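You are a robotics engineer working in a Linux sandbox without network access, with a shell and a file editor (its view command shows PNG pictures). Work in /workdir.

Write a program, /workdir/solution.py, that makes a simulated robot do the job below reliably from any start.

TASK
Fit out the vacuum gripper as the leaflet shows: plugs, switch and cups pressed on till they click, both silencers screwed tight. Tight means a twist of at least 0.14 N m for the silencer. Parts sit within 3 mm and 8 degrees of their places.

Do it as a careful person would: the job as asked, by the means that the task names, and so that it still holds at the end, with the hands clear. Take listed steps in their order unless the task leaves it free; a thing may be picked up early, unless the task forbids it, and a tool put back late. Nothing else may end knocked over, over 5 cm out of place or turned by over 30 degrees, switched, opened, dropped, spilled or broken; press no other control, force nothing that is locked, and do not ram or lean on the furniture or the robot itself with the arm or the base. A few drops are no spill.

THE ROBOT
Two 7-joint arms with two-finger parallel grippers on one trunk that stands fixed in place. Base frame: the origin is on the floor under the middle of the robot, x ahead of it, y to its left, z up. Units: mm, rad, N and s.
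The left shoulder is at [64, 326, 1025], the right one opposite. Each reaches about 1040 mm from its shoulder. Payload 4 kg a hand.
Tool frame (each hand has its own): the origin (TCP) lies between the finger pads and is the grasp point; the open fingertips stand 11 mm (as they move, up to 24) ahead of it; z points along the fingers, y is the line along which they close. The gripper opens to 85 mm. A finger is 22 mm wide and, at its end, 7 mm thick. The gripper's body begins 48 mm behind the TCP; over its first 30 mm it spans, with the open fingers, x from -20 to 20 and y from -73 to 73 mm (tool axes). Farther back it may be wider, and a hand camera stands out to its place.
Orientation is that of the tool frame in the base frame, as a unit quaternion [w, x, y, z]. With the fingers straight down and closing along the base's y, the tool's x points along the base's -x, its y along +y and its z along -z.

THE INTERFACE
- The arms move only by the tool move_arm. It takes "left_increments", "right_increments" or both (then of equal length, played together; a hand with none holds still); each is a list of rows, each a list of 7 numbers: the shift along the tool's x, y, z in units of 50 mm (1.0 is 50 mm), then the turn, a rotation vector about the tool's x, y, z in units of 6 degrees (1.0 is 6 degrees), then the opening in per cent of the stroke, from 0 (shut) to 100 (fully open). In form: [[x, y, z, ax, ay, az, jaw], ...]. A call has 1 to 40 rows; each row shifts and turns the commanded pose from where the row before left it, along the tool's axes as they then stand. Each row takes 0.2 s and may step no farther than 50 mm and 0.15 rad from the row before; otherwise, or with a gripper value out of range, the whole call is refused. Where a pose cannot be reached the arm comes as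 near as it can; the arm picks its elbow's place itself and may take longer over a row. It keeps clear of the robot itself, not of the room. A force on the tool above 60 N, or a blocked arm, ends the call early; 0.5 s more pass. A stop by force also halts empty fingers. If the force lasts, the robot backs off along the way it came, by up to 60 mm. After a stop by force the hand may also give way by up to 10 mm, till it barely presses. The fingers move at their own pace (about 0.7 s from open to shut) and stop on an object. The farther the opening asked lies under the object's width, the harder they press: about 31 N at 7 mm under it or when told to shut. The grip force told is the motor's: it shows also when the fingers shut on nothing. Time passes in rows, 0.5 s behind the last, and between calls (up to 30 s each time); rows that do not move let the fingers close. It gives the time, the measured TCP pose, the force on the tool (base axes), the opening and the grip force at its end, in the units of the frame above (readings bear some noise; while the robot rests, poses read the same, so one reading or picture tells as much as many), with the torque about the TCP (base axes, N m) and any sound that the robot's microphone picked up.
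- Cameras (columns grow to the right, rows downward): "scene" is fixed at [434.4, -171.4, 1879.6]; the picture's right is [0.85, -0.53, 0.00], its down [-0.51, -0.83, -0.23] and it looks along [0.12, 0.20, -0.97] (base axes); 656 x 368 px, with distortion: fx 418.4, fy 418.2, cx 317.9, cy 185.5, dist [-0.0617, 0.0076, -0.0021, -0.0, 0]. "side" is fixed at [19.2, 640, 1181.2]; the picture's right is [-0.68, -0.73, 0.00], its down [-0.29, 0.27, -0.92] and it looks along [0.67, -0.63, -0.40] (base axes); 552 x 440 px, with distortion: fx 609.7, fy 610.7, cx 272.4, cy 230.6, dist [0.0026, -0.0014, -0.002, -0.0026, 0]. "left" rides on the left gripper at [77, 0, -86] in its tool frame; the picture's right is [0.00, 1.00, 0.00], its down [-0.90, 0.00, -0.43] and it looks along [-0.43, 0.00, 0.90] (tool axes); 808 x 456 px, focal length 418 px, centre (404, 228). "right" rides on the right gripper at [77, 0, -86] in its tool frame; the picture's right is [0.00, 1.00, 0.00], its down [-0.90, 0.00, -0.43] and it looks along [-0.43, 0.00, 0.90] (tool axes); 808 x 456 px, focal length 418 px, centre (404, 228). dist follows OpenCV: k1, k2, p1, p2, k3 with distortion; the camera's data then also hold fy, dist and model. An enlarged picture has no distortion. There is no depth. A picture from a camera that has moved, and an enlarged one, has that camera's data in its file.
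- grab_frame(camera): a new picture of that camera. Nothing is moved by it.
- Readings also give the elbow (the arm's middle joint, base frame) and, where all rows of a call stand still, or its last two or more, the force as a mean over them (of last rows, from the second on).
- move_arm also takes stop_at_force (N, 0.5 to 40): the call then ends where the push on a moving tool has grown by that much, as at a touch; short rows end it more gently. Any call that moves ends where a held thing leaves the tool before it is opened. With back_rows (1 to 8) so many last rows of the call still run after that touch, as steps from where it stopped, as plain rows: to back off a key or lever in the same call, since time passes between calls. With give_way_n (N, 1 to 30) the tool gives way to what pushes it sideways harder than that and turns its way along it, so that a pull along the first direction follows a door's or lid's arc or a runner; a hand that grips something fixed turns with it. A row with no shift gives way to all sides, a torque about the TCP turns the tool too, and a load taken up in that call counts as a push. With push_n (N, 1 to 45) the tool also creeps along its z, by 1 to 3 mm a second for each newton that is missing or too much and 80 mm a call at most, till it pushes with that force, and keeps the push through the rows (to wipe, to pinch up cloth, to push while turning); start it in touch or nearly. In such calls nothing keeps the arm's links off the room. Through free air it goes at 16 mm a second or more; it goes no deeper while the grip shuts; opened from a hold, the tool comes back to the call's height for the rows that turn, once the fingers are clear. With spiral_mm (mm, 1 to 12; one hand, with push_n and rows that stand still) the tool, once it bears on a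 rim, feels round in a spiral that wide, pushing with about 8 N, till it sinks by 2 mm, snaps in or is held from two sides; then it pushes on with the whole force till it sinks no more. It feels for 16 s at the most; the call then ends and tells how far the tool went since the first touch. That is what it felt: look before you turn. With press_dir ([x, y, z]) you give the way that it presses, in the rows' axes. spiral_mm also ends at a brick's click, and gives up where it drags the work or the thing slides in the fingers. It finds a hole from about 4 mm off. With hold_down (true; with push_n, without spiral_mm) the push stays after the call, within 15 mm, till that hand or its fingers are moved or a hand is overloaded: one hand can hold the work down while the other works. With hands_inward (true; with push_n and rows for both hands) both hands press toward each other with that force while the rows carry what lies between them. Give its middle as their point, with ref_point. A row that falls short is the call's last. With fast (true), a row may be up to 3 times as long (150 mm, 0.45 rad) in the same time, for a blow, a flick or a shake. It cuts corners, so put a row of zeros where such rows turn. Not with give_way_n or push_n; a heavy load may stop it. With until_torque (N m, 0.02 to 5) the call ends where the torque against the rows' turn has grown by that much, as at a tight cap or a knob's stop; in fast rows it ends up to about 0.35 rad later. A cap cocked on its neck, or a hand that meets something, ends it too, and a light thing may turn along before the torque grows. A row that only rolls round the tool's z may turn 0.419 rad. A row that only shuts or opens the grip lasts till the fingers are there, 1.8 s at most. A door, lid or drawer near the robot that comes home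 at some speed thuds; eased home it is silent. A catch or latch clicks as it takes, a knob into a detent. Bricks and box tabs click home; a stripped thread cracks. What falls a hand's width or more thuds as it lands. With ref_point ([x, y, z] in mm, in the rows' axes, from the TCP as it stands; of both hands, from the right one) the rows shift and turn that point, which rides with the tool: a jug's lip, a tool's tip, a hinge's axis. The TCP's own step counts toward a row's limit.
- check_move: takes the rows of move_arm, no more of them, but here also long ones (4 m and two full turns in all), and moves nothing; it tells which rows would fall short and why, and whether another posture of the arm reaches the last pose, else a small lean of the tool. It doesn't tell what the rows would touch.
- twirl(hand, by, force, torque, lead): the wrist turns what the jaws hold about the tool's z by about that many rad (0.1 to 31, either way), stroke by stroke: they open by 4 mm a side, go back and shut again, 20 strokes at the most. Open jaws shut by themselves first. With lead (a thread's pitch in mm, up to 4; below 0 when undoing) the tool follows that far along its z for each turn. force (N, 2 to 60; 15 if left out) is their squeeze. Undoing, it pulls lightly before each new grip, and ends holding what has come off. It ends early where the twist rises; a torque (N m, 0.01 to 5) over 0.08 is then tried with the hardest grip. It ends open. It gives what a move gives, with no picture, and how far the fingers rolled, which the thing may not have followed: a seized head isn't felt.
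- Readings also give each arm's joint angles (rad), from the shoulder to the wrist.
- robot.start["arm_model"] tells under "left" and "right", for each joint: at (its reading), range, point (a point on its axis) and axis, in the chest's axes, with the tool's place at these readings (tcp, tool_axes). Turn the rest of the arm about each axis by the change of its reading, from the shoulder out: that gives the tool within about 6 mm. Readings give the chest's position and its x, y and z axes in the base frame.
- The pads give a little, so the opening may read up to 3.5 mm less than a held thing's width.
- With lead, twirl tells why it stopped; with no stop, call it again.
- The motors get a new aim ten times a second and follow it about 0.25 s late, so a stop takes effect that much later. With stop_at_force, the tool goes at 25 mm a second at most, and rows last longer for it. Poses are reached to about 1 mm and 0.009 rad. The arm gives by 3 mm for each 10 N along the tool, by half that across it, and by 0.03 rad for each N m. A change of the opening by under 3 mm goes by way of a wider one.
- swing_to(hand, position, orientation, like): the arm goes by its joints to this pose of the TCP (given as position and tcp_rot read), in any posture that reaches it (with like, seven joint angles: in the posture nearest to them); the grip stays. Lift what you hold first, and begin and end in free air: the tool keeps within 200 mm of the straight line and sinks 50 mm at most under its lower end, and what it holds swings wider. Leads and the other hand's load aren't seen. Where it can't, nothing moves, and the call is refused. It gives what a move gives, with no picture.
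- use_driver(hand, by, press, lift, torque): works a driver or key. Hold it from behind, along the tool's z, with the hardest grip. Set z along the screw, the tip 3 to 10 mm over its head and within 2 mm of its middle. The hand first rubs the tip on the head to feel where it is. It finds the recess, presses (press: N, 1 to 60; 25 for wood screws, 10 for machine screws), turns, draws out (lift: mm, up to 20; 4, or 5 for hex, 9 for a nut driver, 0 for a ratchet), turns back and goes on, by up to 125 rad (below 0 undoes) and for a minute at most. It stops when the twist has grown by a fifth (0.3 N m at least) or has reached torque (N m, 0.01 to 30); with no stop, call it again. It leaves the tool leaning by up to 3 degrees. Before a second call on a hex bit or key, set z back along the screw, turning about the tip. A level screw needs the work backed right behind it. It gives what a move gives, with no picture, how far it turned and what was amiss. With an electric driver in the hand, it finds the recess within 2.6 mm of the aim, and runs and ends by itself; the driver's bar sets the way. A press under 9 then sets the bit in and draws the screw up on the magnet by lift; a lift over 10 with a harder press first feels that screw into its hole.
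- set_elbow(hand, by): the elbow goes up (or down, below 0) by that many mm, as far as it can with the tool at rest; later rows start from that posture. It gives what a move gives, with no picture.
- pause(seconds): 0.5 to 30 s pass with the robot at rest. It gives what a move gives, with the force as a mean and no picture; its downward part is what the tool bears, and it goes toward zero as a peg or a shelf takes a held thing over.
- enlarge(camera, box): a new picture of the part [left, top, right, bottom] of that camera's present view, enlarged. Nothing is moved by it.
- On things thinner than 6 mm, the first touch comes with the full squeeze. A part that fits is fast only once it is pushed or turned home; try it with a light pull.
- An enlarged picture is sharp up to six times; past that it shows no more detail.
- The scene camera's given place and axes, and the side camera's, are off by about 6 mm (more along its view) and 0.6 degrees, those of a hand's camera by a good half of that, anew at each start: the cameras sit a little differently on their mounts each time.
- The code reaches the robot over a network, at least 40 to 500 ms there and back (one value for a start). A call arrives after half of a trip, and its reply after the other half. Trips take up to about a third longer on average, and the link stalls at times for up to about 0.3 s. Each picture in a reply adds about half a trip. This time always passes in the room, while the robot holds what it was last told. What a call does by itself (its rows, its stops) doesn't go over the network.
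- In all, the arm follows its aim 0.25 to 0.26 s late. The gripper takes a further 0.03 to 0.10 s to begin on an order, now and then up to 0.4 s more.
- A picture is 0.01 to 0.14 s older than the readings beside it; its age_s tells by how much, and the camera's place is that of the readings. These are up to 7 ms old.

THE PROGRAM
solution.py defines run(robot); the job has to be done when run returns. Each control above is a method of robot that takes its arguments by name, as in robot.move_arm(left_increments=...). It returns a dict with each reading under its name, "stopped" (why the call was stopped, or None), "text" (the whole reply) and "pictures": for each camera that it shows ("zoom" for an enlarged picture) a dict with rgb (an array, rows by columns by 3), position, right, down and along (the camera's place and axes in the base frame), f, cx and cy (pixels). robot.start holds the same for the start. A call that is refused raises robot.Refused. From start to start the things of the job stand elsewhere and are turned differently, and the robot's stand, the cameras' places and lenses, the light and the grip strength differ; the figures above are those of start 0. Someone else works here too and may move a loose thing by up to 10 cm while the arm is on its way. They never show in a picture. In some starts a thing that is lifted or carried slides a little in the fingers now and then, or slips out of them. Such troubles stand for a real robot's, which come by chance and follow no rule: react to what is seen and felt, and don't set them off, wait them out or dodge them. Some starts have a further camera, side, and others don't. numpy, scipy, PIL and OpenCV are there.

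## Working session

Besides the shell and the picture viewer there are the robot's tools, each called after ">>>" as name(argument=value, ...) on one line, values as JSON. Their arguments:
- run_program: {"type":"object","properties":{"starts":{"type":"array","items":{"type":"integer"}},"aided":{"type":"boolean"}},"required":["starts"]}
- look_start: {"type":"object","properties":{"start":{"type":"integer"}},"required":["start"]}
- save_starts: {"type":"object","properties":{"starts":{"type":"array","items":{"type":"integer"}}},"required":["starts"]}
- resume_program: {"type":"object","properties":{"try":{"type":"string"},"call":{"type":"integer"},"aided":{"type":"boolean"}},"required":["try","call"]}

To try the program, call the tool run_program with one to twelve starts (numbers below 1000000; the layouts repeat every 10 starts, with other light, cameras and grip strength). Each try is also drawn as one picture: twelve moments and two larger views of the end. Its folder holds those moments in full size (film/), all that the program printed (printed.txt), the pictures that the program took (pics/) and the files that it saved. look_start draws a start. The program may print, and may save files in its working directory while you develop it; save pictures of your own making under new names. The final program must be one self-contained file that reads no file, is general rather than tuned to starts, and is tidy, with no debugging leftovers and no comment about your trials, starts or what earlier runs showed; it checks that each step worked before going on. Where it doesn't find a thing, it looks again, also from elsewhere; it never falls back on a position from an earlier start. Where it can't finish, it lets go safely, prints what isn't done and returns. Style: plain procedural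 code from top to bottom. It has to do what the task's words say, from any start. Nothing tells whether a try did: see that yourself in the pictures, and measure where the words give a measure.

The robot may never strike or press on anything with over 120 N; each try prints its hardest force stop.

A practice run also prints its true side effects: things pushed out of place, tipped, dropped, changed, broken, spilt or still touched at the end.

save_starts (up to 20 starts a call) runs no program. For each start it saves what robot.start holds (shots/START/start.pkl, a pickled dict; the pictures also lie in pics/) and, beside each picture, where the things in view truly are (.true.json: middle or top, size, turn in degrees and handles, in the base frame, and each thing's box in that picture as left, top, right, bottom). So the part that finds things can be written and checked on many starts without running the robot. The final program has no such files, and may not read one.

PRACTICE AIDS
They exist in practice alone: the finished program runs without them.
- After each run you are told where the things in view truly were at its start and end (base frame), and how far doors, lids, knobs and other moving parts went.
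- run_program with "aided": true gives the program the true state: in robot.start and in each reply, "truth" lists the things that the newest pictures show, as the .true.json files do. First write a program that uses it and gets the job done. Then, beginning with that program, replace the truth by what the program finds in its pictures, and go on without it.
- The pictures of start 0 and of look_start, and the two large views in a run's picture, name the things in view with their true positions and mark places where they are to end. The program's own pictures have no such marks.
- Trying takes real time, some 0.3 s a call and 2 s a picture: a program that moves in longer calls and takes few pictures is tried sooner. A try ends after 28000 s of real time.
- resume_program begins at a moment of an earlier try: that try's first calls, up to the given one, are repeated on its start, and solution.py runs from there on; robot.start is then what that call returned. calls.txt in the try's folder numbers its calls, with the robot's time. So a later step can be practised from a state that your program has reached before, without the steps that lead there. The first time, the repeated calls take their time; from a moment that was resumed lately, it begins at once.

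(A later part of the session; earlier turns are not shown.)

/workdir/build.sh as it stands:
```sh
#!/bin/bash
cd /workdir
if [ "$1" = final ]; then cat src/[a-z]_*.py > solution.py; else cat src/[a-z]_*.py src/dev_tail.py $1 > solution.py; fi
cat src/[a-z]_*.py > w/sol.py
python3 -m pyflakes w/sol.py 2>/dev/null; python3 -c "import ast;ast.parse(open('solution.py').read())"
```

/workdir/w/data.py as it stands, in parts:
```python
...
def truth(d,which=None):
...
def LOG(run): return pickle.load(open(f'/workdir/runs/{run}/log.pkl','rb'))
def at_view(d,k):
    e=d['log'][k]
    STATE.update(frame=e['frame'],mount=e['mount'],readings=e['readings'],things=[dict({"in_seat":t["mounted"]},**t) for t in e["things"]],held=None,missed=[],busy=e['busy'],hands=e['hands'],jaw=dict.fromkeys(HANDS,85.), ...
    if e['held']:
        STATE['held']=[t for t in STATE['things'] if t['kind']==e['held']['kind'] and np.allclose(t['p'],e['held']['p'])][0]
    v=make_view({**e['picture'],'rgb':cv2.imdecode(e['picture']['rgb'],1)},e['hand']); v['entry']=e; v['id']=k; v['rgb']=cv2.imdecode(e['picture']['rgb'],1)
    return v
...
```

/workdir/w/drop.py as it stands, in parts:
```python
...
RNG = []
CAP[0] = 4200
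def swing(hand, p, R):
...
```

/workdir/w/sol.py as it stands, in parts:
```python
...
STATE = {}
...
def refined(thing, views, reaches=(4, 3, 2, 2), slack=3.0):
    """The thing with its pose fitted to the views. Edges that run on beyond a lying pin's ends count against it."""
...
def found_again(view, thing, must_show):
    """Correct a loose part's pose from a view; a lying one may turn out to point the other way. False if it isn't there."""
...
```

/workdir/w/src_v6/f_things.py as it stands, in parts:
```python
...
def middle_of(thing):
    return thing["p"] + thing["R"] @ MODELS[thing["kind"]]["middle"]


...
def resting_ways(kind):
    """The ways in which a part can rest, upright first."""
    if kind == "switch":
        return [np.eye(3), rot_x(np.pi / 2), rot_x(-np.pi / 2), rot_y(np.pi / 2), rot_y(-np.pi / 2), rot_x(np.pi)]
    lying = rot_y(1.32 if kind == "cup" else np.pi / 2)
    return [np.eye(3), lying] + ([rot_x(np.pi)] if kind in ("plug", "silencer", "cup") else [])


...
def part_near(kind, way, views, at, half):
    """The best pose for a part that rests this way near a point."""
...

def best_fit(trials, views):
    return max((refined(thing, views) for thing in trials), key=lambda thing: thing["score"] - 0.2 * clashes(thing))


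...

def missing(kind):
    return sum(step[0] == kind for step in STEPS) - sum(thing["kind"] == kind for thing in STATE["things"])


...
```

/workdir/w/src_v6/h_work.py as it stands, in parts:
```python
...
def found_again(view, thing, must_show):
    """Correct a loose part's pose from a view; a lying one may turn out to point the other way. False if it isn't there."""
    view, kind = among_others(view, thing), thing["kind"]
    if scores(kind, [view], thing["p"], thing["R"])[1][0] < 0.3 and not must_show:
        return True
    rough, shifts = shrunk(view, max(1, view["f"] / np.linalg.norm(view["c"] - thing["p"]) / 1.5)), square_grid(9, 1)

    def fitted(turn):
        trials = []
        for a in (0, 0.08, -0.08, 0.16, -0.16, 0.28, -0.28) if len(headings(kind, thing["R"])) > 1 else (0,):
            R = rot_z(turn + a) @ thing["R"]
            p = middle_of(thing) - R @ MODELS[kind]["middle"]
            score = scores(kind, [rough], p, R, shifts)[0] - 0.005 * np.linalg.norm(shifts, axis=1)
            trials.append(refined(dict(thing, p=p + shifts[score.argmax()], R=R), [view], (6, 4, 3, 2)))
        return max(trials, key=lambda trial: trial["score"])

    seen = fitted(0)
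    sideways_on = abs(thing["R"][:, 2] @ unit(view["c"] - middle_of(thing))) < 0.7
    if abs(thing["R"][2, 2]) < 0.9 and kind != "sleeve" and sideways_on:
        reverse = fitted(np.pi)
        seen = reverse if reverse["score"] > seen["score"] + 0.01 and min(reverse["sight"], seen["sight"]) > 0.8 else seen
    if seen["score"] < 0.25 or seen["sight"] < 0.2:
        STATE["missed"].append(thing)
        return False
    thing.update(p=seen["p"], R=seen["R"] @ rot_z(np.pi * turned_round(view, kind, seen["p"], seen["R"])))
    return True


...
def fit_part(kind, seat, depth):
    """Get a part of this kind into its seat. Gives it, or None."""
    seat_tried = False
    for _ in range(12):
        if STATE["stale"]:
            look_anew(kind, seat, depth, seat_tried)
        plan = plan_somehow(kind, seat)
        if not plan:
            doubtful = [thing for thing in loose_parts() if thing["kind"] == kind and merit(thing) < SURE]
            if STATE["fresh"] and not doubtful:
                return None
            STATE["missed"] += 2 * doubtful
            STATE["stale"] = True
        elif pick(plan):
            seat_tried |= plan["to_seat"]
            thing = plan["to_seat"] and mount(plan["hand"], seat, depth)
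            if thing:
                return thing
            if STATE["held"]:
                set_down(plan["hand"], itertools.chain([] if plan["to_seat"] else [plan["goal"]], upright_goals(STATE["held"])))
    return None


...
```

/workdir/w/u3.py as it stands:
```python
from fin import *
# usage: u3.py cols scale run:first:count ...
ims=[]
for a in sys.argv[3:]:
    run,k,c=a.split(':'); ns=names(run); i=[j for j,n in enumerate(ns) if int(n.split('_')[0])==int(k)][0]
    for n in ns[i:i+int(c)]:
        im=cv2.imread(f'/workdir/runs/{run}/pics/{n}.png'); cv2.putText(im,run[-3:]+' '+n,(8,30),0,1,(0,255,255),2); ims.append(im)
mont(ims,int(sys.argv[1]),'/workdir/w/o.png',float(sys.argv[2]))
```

View /workdir/w/o.png

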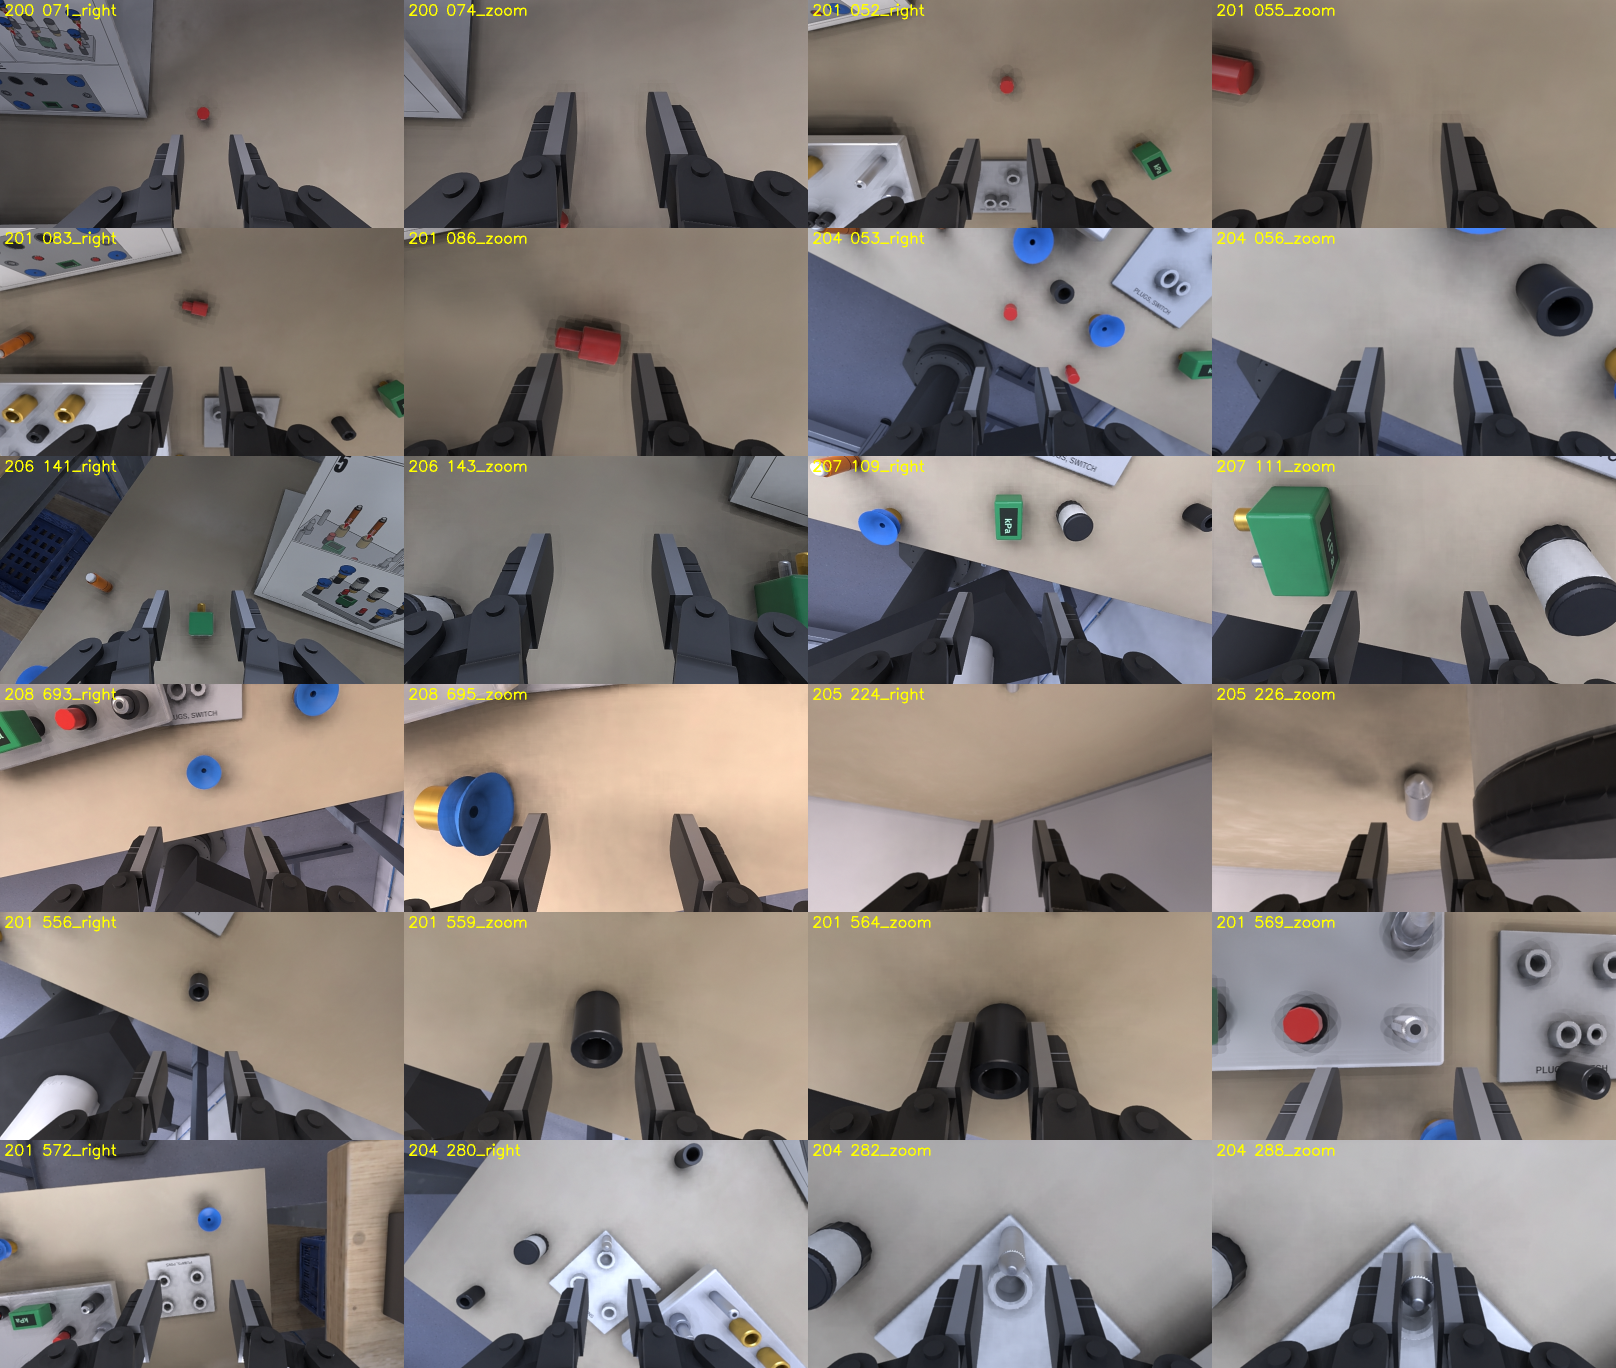

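```bash
cd /workdir/w && r=023_start; python3 u3.py 4 0.5 ${r}201:83:2 ${r}201:100:2 ${r}201:113:4 ${r}201:149:4 ${r}205:174:12; sed -n 70,84p ../runs/023_start201/calls.txt; cat ../runs/023_start201/pics/08[36]*.json
```

```text
70 206.2 s grab_frame
71 216.1 s swing_to
72 217.2 s pause
73 217.4 s grab_frame
74 220.1 s swing_to
75 221.3 s pause
76 221.5 s grab_frame
77 223.9 s swing_to
78 225.1 s pause
79 225.3 s grab_frame
80 234.2 s swing_to
81 235.4 s pause
82 235.6 s grab_frame
83 239.4 s swing_to
84 240.6 s pause
{"position": [564.9, -784.0, 1003.1], "right": [-0.707, -0.7072, -0.0027], "down": [-0.6389, 0.6372, 0.4309], "along": [-0.303, 0.3064, -0.9024], "f": 417.6, "cx": 404.0, "cy": 228.0, "age_s": 0.052}{"position": [568.3, -787.5, 887.0], "right": [-0.707, -0.7072, -0.0027], "down": [-0.6389, 0.6372, 0.4312], "along": [-0.3032, 0.3066, -0.9022], "f": 627.2, "cx": 404.0, "cy": 176.2, "age_s": 0.046}Traceback (most recent call last):
  File "/workdir/w/u3.py", line 5, in <module>
    run,k,c=a.split(':'); ns=names(run); i=[j for j,n in enumerate(ns) if int(n.split('_')[0])==int(k)][0]
                                           ~~~~~~~~~~~~~~~~~~~~~~~~~~~~~~~~~~~~~~~~~~~~~~~~~~~~~~~~~~~~^^^
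IndexError: list index out of range
```

View /workdir/w/o.png

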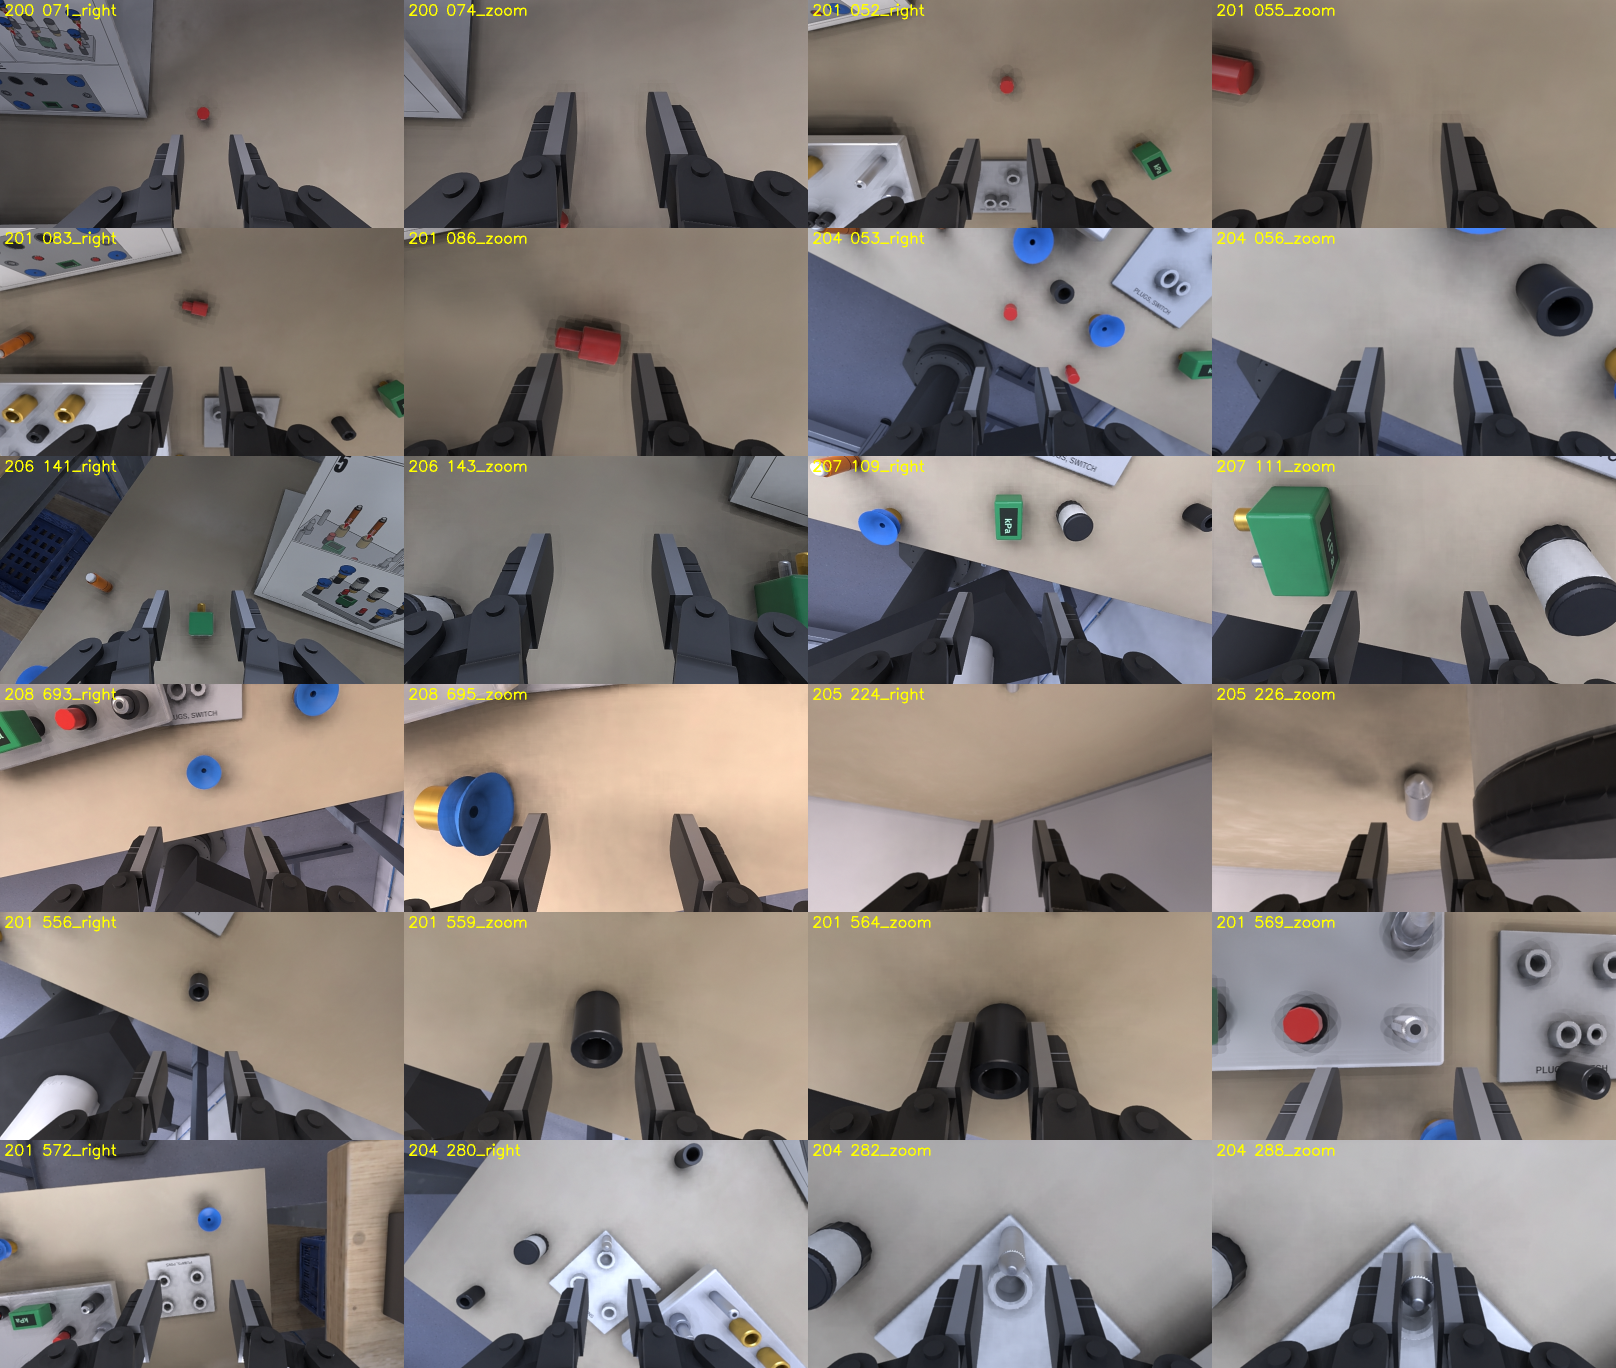

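```bash
cd /workdir/w && sed -i "s/\[0\])==int(k)\]/[0])>=int(k)]/" u3.py && r=023_start; python3 u3.py 4 0.5 ${r}201:60:6 ${r}201:113:2 ${r}201:149:4 && echo ok
```

```text
ok
```

View /workdir/w/o.png

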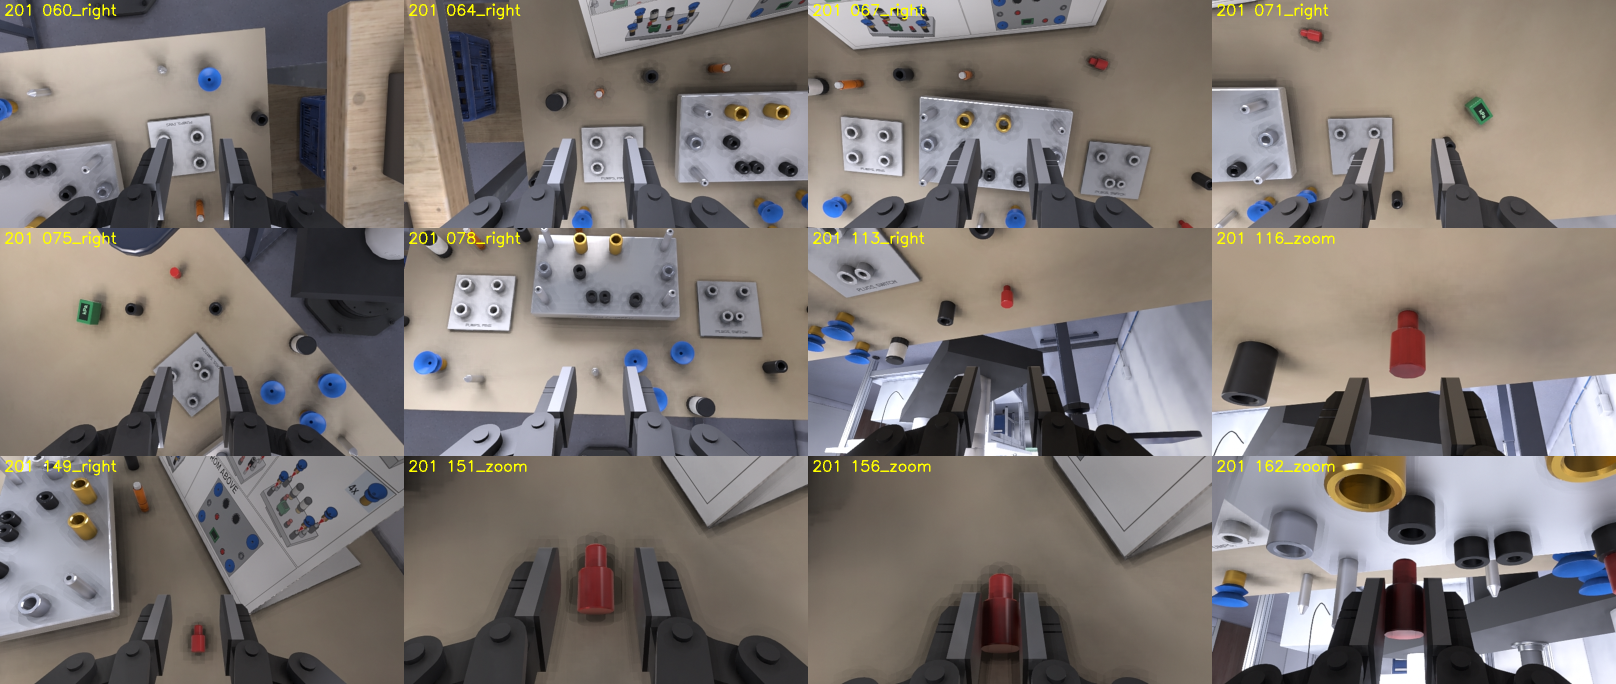

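```bash
cd /workdir && python3 - <<'E'
import re
f='src/h_work.py'; s=open(f).read()
s=s.replace('''    """Correct a loose part's pose from a view; a lying one may turn out to point the other way. False if it isn't there."""''',
'''    """Correct a loose part's pose from a view; it may turn out to point or rest another way. False if it isn't there."""''')
s=s.replace('''    if seen["score"] < 0.25 or seen["sight"] < 0.2:
        STATE["missed"]''','''    if must_show and seen["score"] < 0.6 and not thing["in_seat"]:
        other = best_fit([part_near(kind, way, [view], middle_of(thing), 14) for way in resting_ways(kind)], [view])
        seen = other if other["score"] > max(seen["score"] + 0.12, 0.5) and other["sight"] > 0.7 else seen
    if seen["score"] < 0.25 or seen["sight"] < 0.2:
        STATE["missed"]''')
s=s.replace('''    seat_tried = False
    for _ in range(12):''','''    seat_tried = False
    for _ in range(20):''')
open(f,'w').write(s)
f='src/f_things.py'; s=open(f).read()
print(s[s.index('def best_fit'):s.index('def missing')])
E
ls -la runs/02[012]_start1{20,30,40}/; grep -h "found" runs/02[012]_*/trace.txt | awk '{k=$4; for(i=1;i<=NF;i++) if($i=="score") s=$(i+1); n[k]++; if(s<0.6) l[k]++; if(s<0.45) m[k]++} END{for(k in n) print k,n[k],l[k],m[k]}'
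```

```text
def best_fit(trials, views):
    return max((refined(thing, views) for thing in trials), key=lambda thing: thing["score"] - 0.2 * clashes(thing))


def clashes(thing):
    """Whether a part would claim room that is taken. It may stand in a nest's collar; a pin upright on the body is a post."""
    if thing["kind"] == "pin" and thing["R"][2, 2] > 0.9 and thing["p"][2] > -1:
        return True
    core = MODELS[thing["kind"]]["middle"] * np.linspace(0.3, 1.7, 5)[:, None]
    taken = [solid for solid in obstacles() if np.linalg.norm(solid[0] - thing["p"] - 6 * UP) > 2.5]
    return gap(np.c_[core @ thing["R"].T + thing["p"], np.full(5, 2.5)], taken) < 0



runs/020_start120/:
total 17592
drwxr-xr-x  2 agent agent     4096 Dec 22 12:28 .
drwxr-xr-x 81 agent agent     4096 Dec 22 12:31 ..
-rw-r--r--  1 agent agent    15350 Jan  1  1970 calls.txt
-rw-r--r--  1 agent agent  1500617 Jan  1  1970 film.png
-rw-r--r--  1 agent agent 16294371 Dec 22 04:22 log.pkl
-rw-r--r--  1 agent agent       99 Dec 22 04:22 printed.txt
-rw-r--r--  1 agent agent    99159 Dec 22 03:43 solution.py
-rw-r--r--  1 agent agent    79653 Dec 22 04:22 trace.txt

runs/021_start130/:
total 17152
drwxr-xr-x  2 agent agent     4096 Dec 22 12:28 .
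drwxr-xr-x 81 agent agent     4096 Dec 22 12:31 ..
-rw-r--r--  1 agent agent    17226 Jan  1  1970 calls.txt
-rw-r--r--  1 agent agent  1329939 Jan  1  1970 film.png
-rw-r--r--  1 agent agent 16010148 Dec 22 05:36 log.pkl
-rw-r--r--  1 agent agent      127 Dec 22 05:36 printed.txt
-rw-r--r--  1 agent agent   100992 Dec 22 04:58 solution.py
-rw-r--r--  1 agent agent    82399 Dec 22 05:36 trace.txt

runs/022_start140/:
total 22596
drwxr-xr-x  2 agent agent     4096 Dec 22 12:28 .
drwxr-xr-x 81 agent agent     4096 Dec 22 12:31 ..
-rw-r--r--  1 agent agent    13930 Jan  1  1970 calls.txt
-rw-r--r--  1 agent agent  1322025 Jan  1  1970 film.png
-rw-r--r--  1 agent agent 21620265 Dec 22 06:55 log.pkl
-rw-r--r--  1 agent agent      215 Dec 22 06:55 printed.txt
-rw-r--r--  1 agent agent   101849 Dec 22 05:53 solution.py
-rw-r--r--  1 agent agent    57468 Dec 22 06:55 trace.txt
it 10 3 3
switch 102 48 45
cartridge 132 32 26
pin 205 98 40
cup 206 15 12
silencer 114 12 9
plug 170 44 42
sleeve 194 48 3
```

```bash
cd /workdir && python3 - <<'E'
f='src/h_work.py'; s=open(f).read()
s=s.replace('''        other = best_fit([part_near(kind, way, [view], middle_of(thing), 14) for way in resting_ways(kind)], [view])
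''','''        others = [refined(part_near(kind, way, [view], middle_of(thing), 14), [view], (6, 4, 3, 2)) for way in resting_ways(kind)]
        other = max(others, key=lambda trial: trial["score"])
''')
open(f,'w').write(s)
E
cat src/[a-z]_*.py > w/sol.py; cat > w/u4.py <<'E'
from data import *
import re
_pn=sol.part_near
for run in sys.argv[1:]:
    d=LOG(run); lines=open(f'/workdir/runs/{run}/trace.txt').read().split('\n'); n=0; t0=time.time()
    for a,b in zip(lines,lines[1:]):
        m=re.match(r'>> found (\w+) (\w+) \[(.*?)\] score ([-\d.]+)',b)
        if not m or not a.strip().startswith('view'): continue
        k=int(a.split()[1]); e=d['log'][k]
        if abs(e['picture']['cy']-228)<0.01 and abs(e['picture']['cx']-404)<.01 and e['picture']['f']<425: continue
        v=at_view(d,k); kind=m[2]; p=np.array(m[3].split(),float)
        t=min((t for t in STATE['things'] if t['kind']==kind),key=lambda t:np.linalg.norm(t['p']-p)+99*t['mounted'])
        R0,m0=t['R'].copy(),middle_of(t); got=[]
        _r=sol.refined
        def rec(*a,**kw):
            r=_r(*a,**kw)
            if len(a)>2 and a[2]==(6,4,3,2): got.append(r)
            return r
        sol.refined=rec; ok=found_again(v,t,True); sol.refined=_r; n+=1
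        alt=got[-len(resting_ways(kind)):]
        switched=any(np.allclose(x['p'],t['p']) and x.get('edges') is None and x is not got[0] for x in alt) and max(x['score'] for x in got[:-len(alt)] or got)<0.6 and len(got)>len(alt) and max(x['score'] for x in alt)>max(x['score'] for x in got[:-len(alt)])+.1
        if switched or abs(R0[2]-t['R'][2]).max()>0.5 and kind!='switch':
            tt=min((u for u in truth(d,[k]) if u['kind']==kind),key=lambda u:np.linalg.norm(u['c']-m0),default=None)
            print(run,k,kind,m[1],'was',m0.round(),R0[2].round(1),'%.2f'%max(x['score'] for x in got[:-len(alt)]),'now',middle_of(t).round(),t['R'][2].round(1),'%.2f'%max(x['score'] for x in alt),'TRUE',tt and (tt['c'].round(),tt['tilt']),flush=True)
    print(run,n,'looks %.0fs'%(time.time()-t0),flush=True)
E
cd w; (python3 u4.py $(cd ../runs; ls -d 020_* 022_start14[0-4]) > u4a.txt 2>&1 &) ; python3 u4.py $(cd ../runs; ls -d 021_* 022_start14[5-9]) > u4b.txt 2>&1; sleep 20; cat u4a.txt u4b.txt
```

```text
020_start120 21 looks 3s
020_start121 17 looks 2s
020_start122 2 looks 0s
020_start123 58 silencer True was [-294. -174.  -28.] [-0. -0. -1.] 0.34 now [-296. -175.  -28.] [0. 0. 1.] 0.74 TRUE (array([-294., -176.,  -28.]), 0)
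020_start123 67 silencer True was [-199. -159.  -35.] [-1.  0.  0.] 0.41 now [-203. -165.  -35.] [-1.   0.  -0.1] 0.54 TRUE (array([-204., -165.,  -35.]), 91)
020_start123 74 silencer True was [ -36. -167.  -28.] [-0. -0.  1.] 0.26 now [ -37. -165.  -28.] [-0. -0. -1.] 0.63 TRUE (array([ -36., -167.,  -28.]), 180)
020_start123 21 looks 3s
020_start124 18 looks 2s
020_start125 15 looks 4s
020_start126 27 looks 4s
020_start127 18 looks 2s
020_start128 20 looks 2s
020_start129 20 looks 3s
022_start140 123 pin True was [  20. -160.  -44.] [-1.  0.  0.] 0.56 now [  16. -152.  -44.] [-1.  0.  0.] 0.71 TRUE (array([  15., -152.,  -44.]), 90)
022_start140 16 looks 3s
022_start141 89 sleeve True was [-168.  105.  -35.] [-0.  0.  1.] 0.50 now [-167.  103.  -39.] [-1. -0.  0.] 0.62 TRUE (array([-168.,  104.,  -35.]), 0)
022_start141 25 looks 4s
022_start142 30 looks 5s
022_start143 15 looks 3s
022_start144 17 looks 2s
021_start130 21 looks 3s
021_start131 17 looks 2s
021_start132 17 looks 2s
021_start133 9 looks 1s
021_start134 9 looks 1s
021_start135 23 looks 3s
021_start136 23 looks 3s
021_start137 17 looks 2s
021_start138 18 looks 2s
021_start139 17 looks 2s
022_start145 62 cartridge True was [-295. -173.  -43.] [-1.  0.  0.] 0.48 now [-300. -173.  -43.] [-1.  0.  0.] 0.67 TRUE (array([-300., -172.,  -43.]), 90)
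022_start145 26 looks 4s
022_start146 8 looks 1s
022_start147 19 looks 2s
022_start148 43 looks 6s
022_start149 7 looks 1s
```

```bash
cd /workdir && sed -i 's/max(seen\["score"\] + 0.12, 0.5)/max(seen["score"] + 0.15, 0.55)/' src/h_work.py && grep -n '0.15, 0.55' src/h_work.py && sed -i 's/CAP\[0\] = 4200/CAP[0] = 5500/' w/drop.py && ./build.sh w/drop.py
```

```text
60:        seen = other if other["score"] > max(seen["score"] + 0.15, 0.55) and other["sight"] > 0.7 else seen
```

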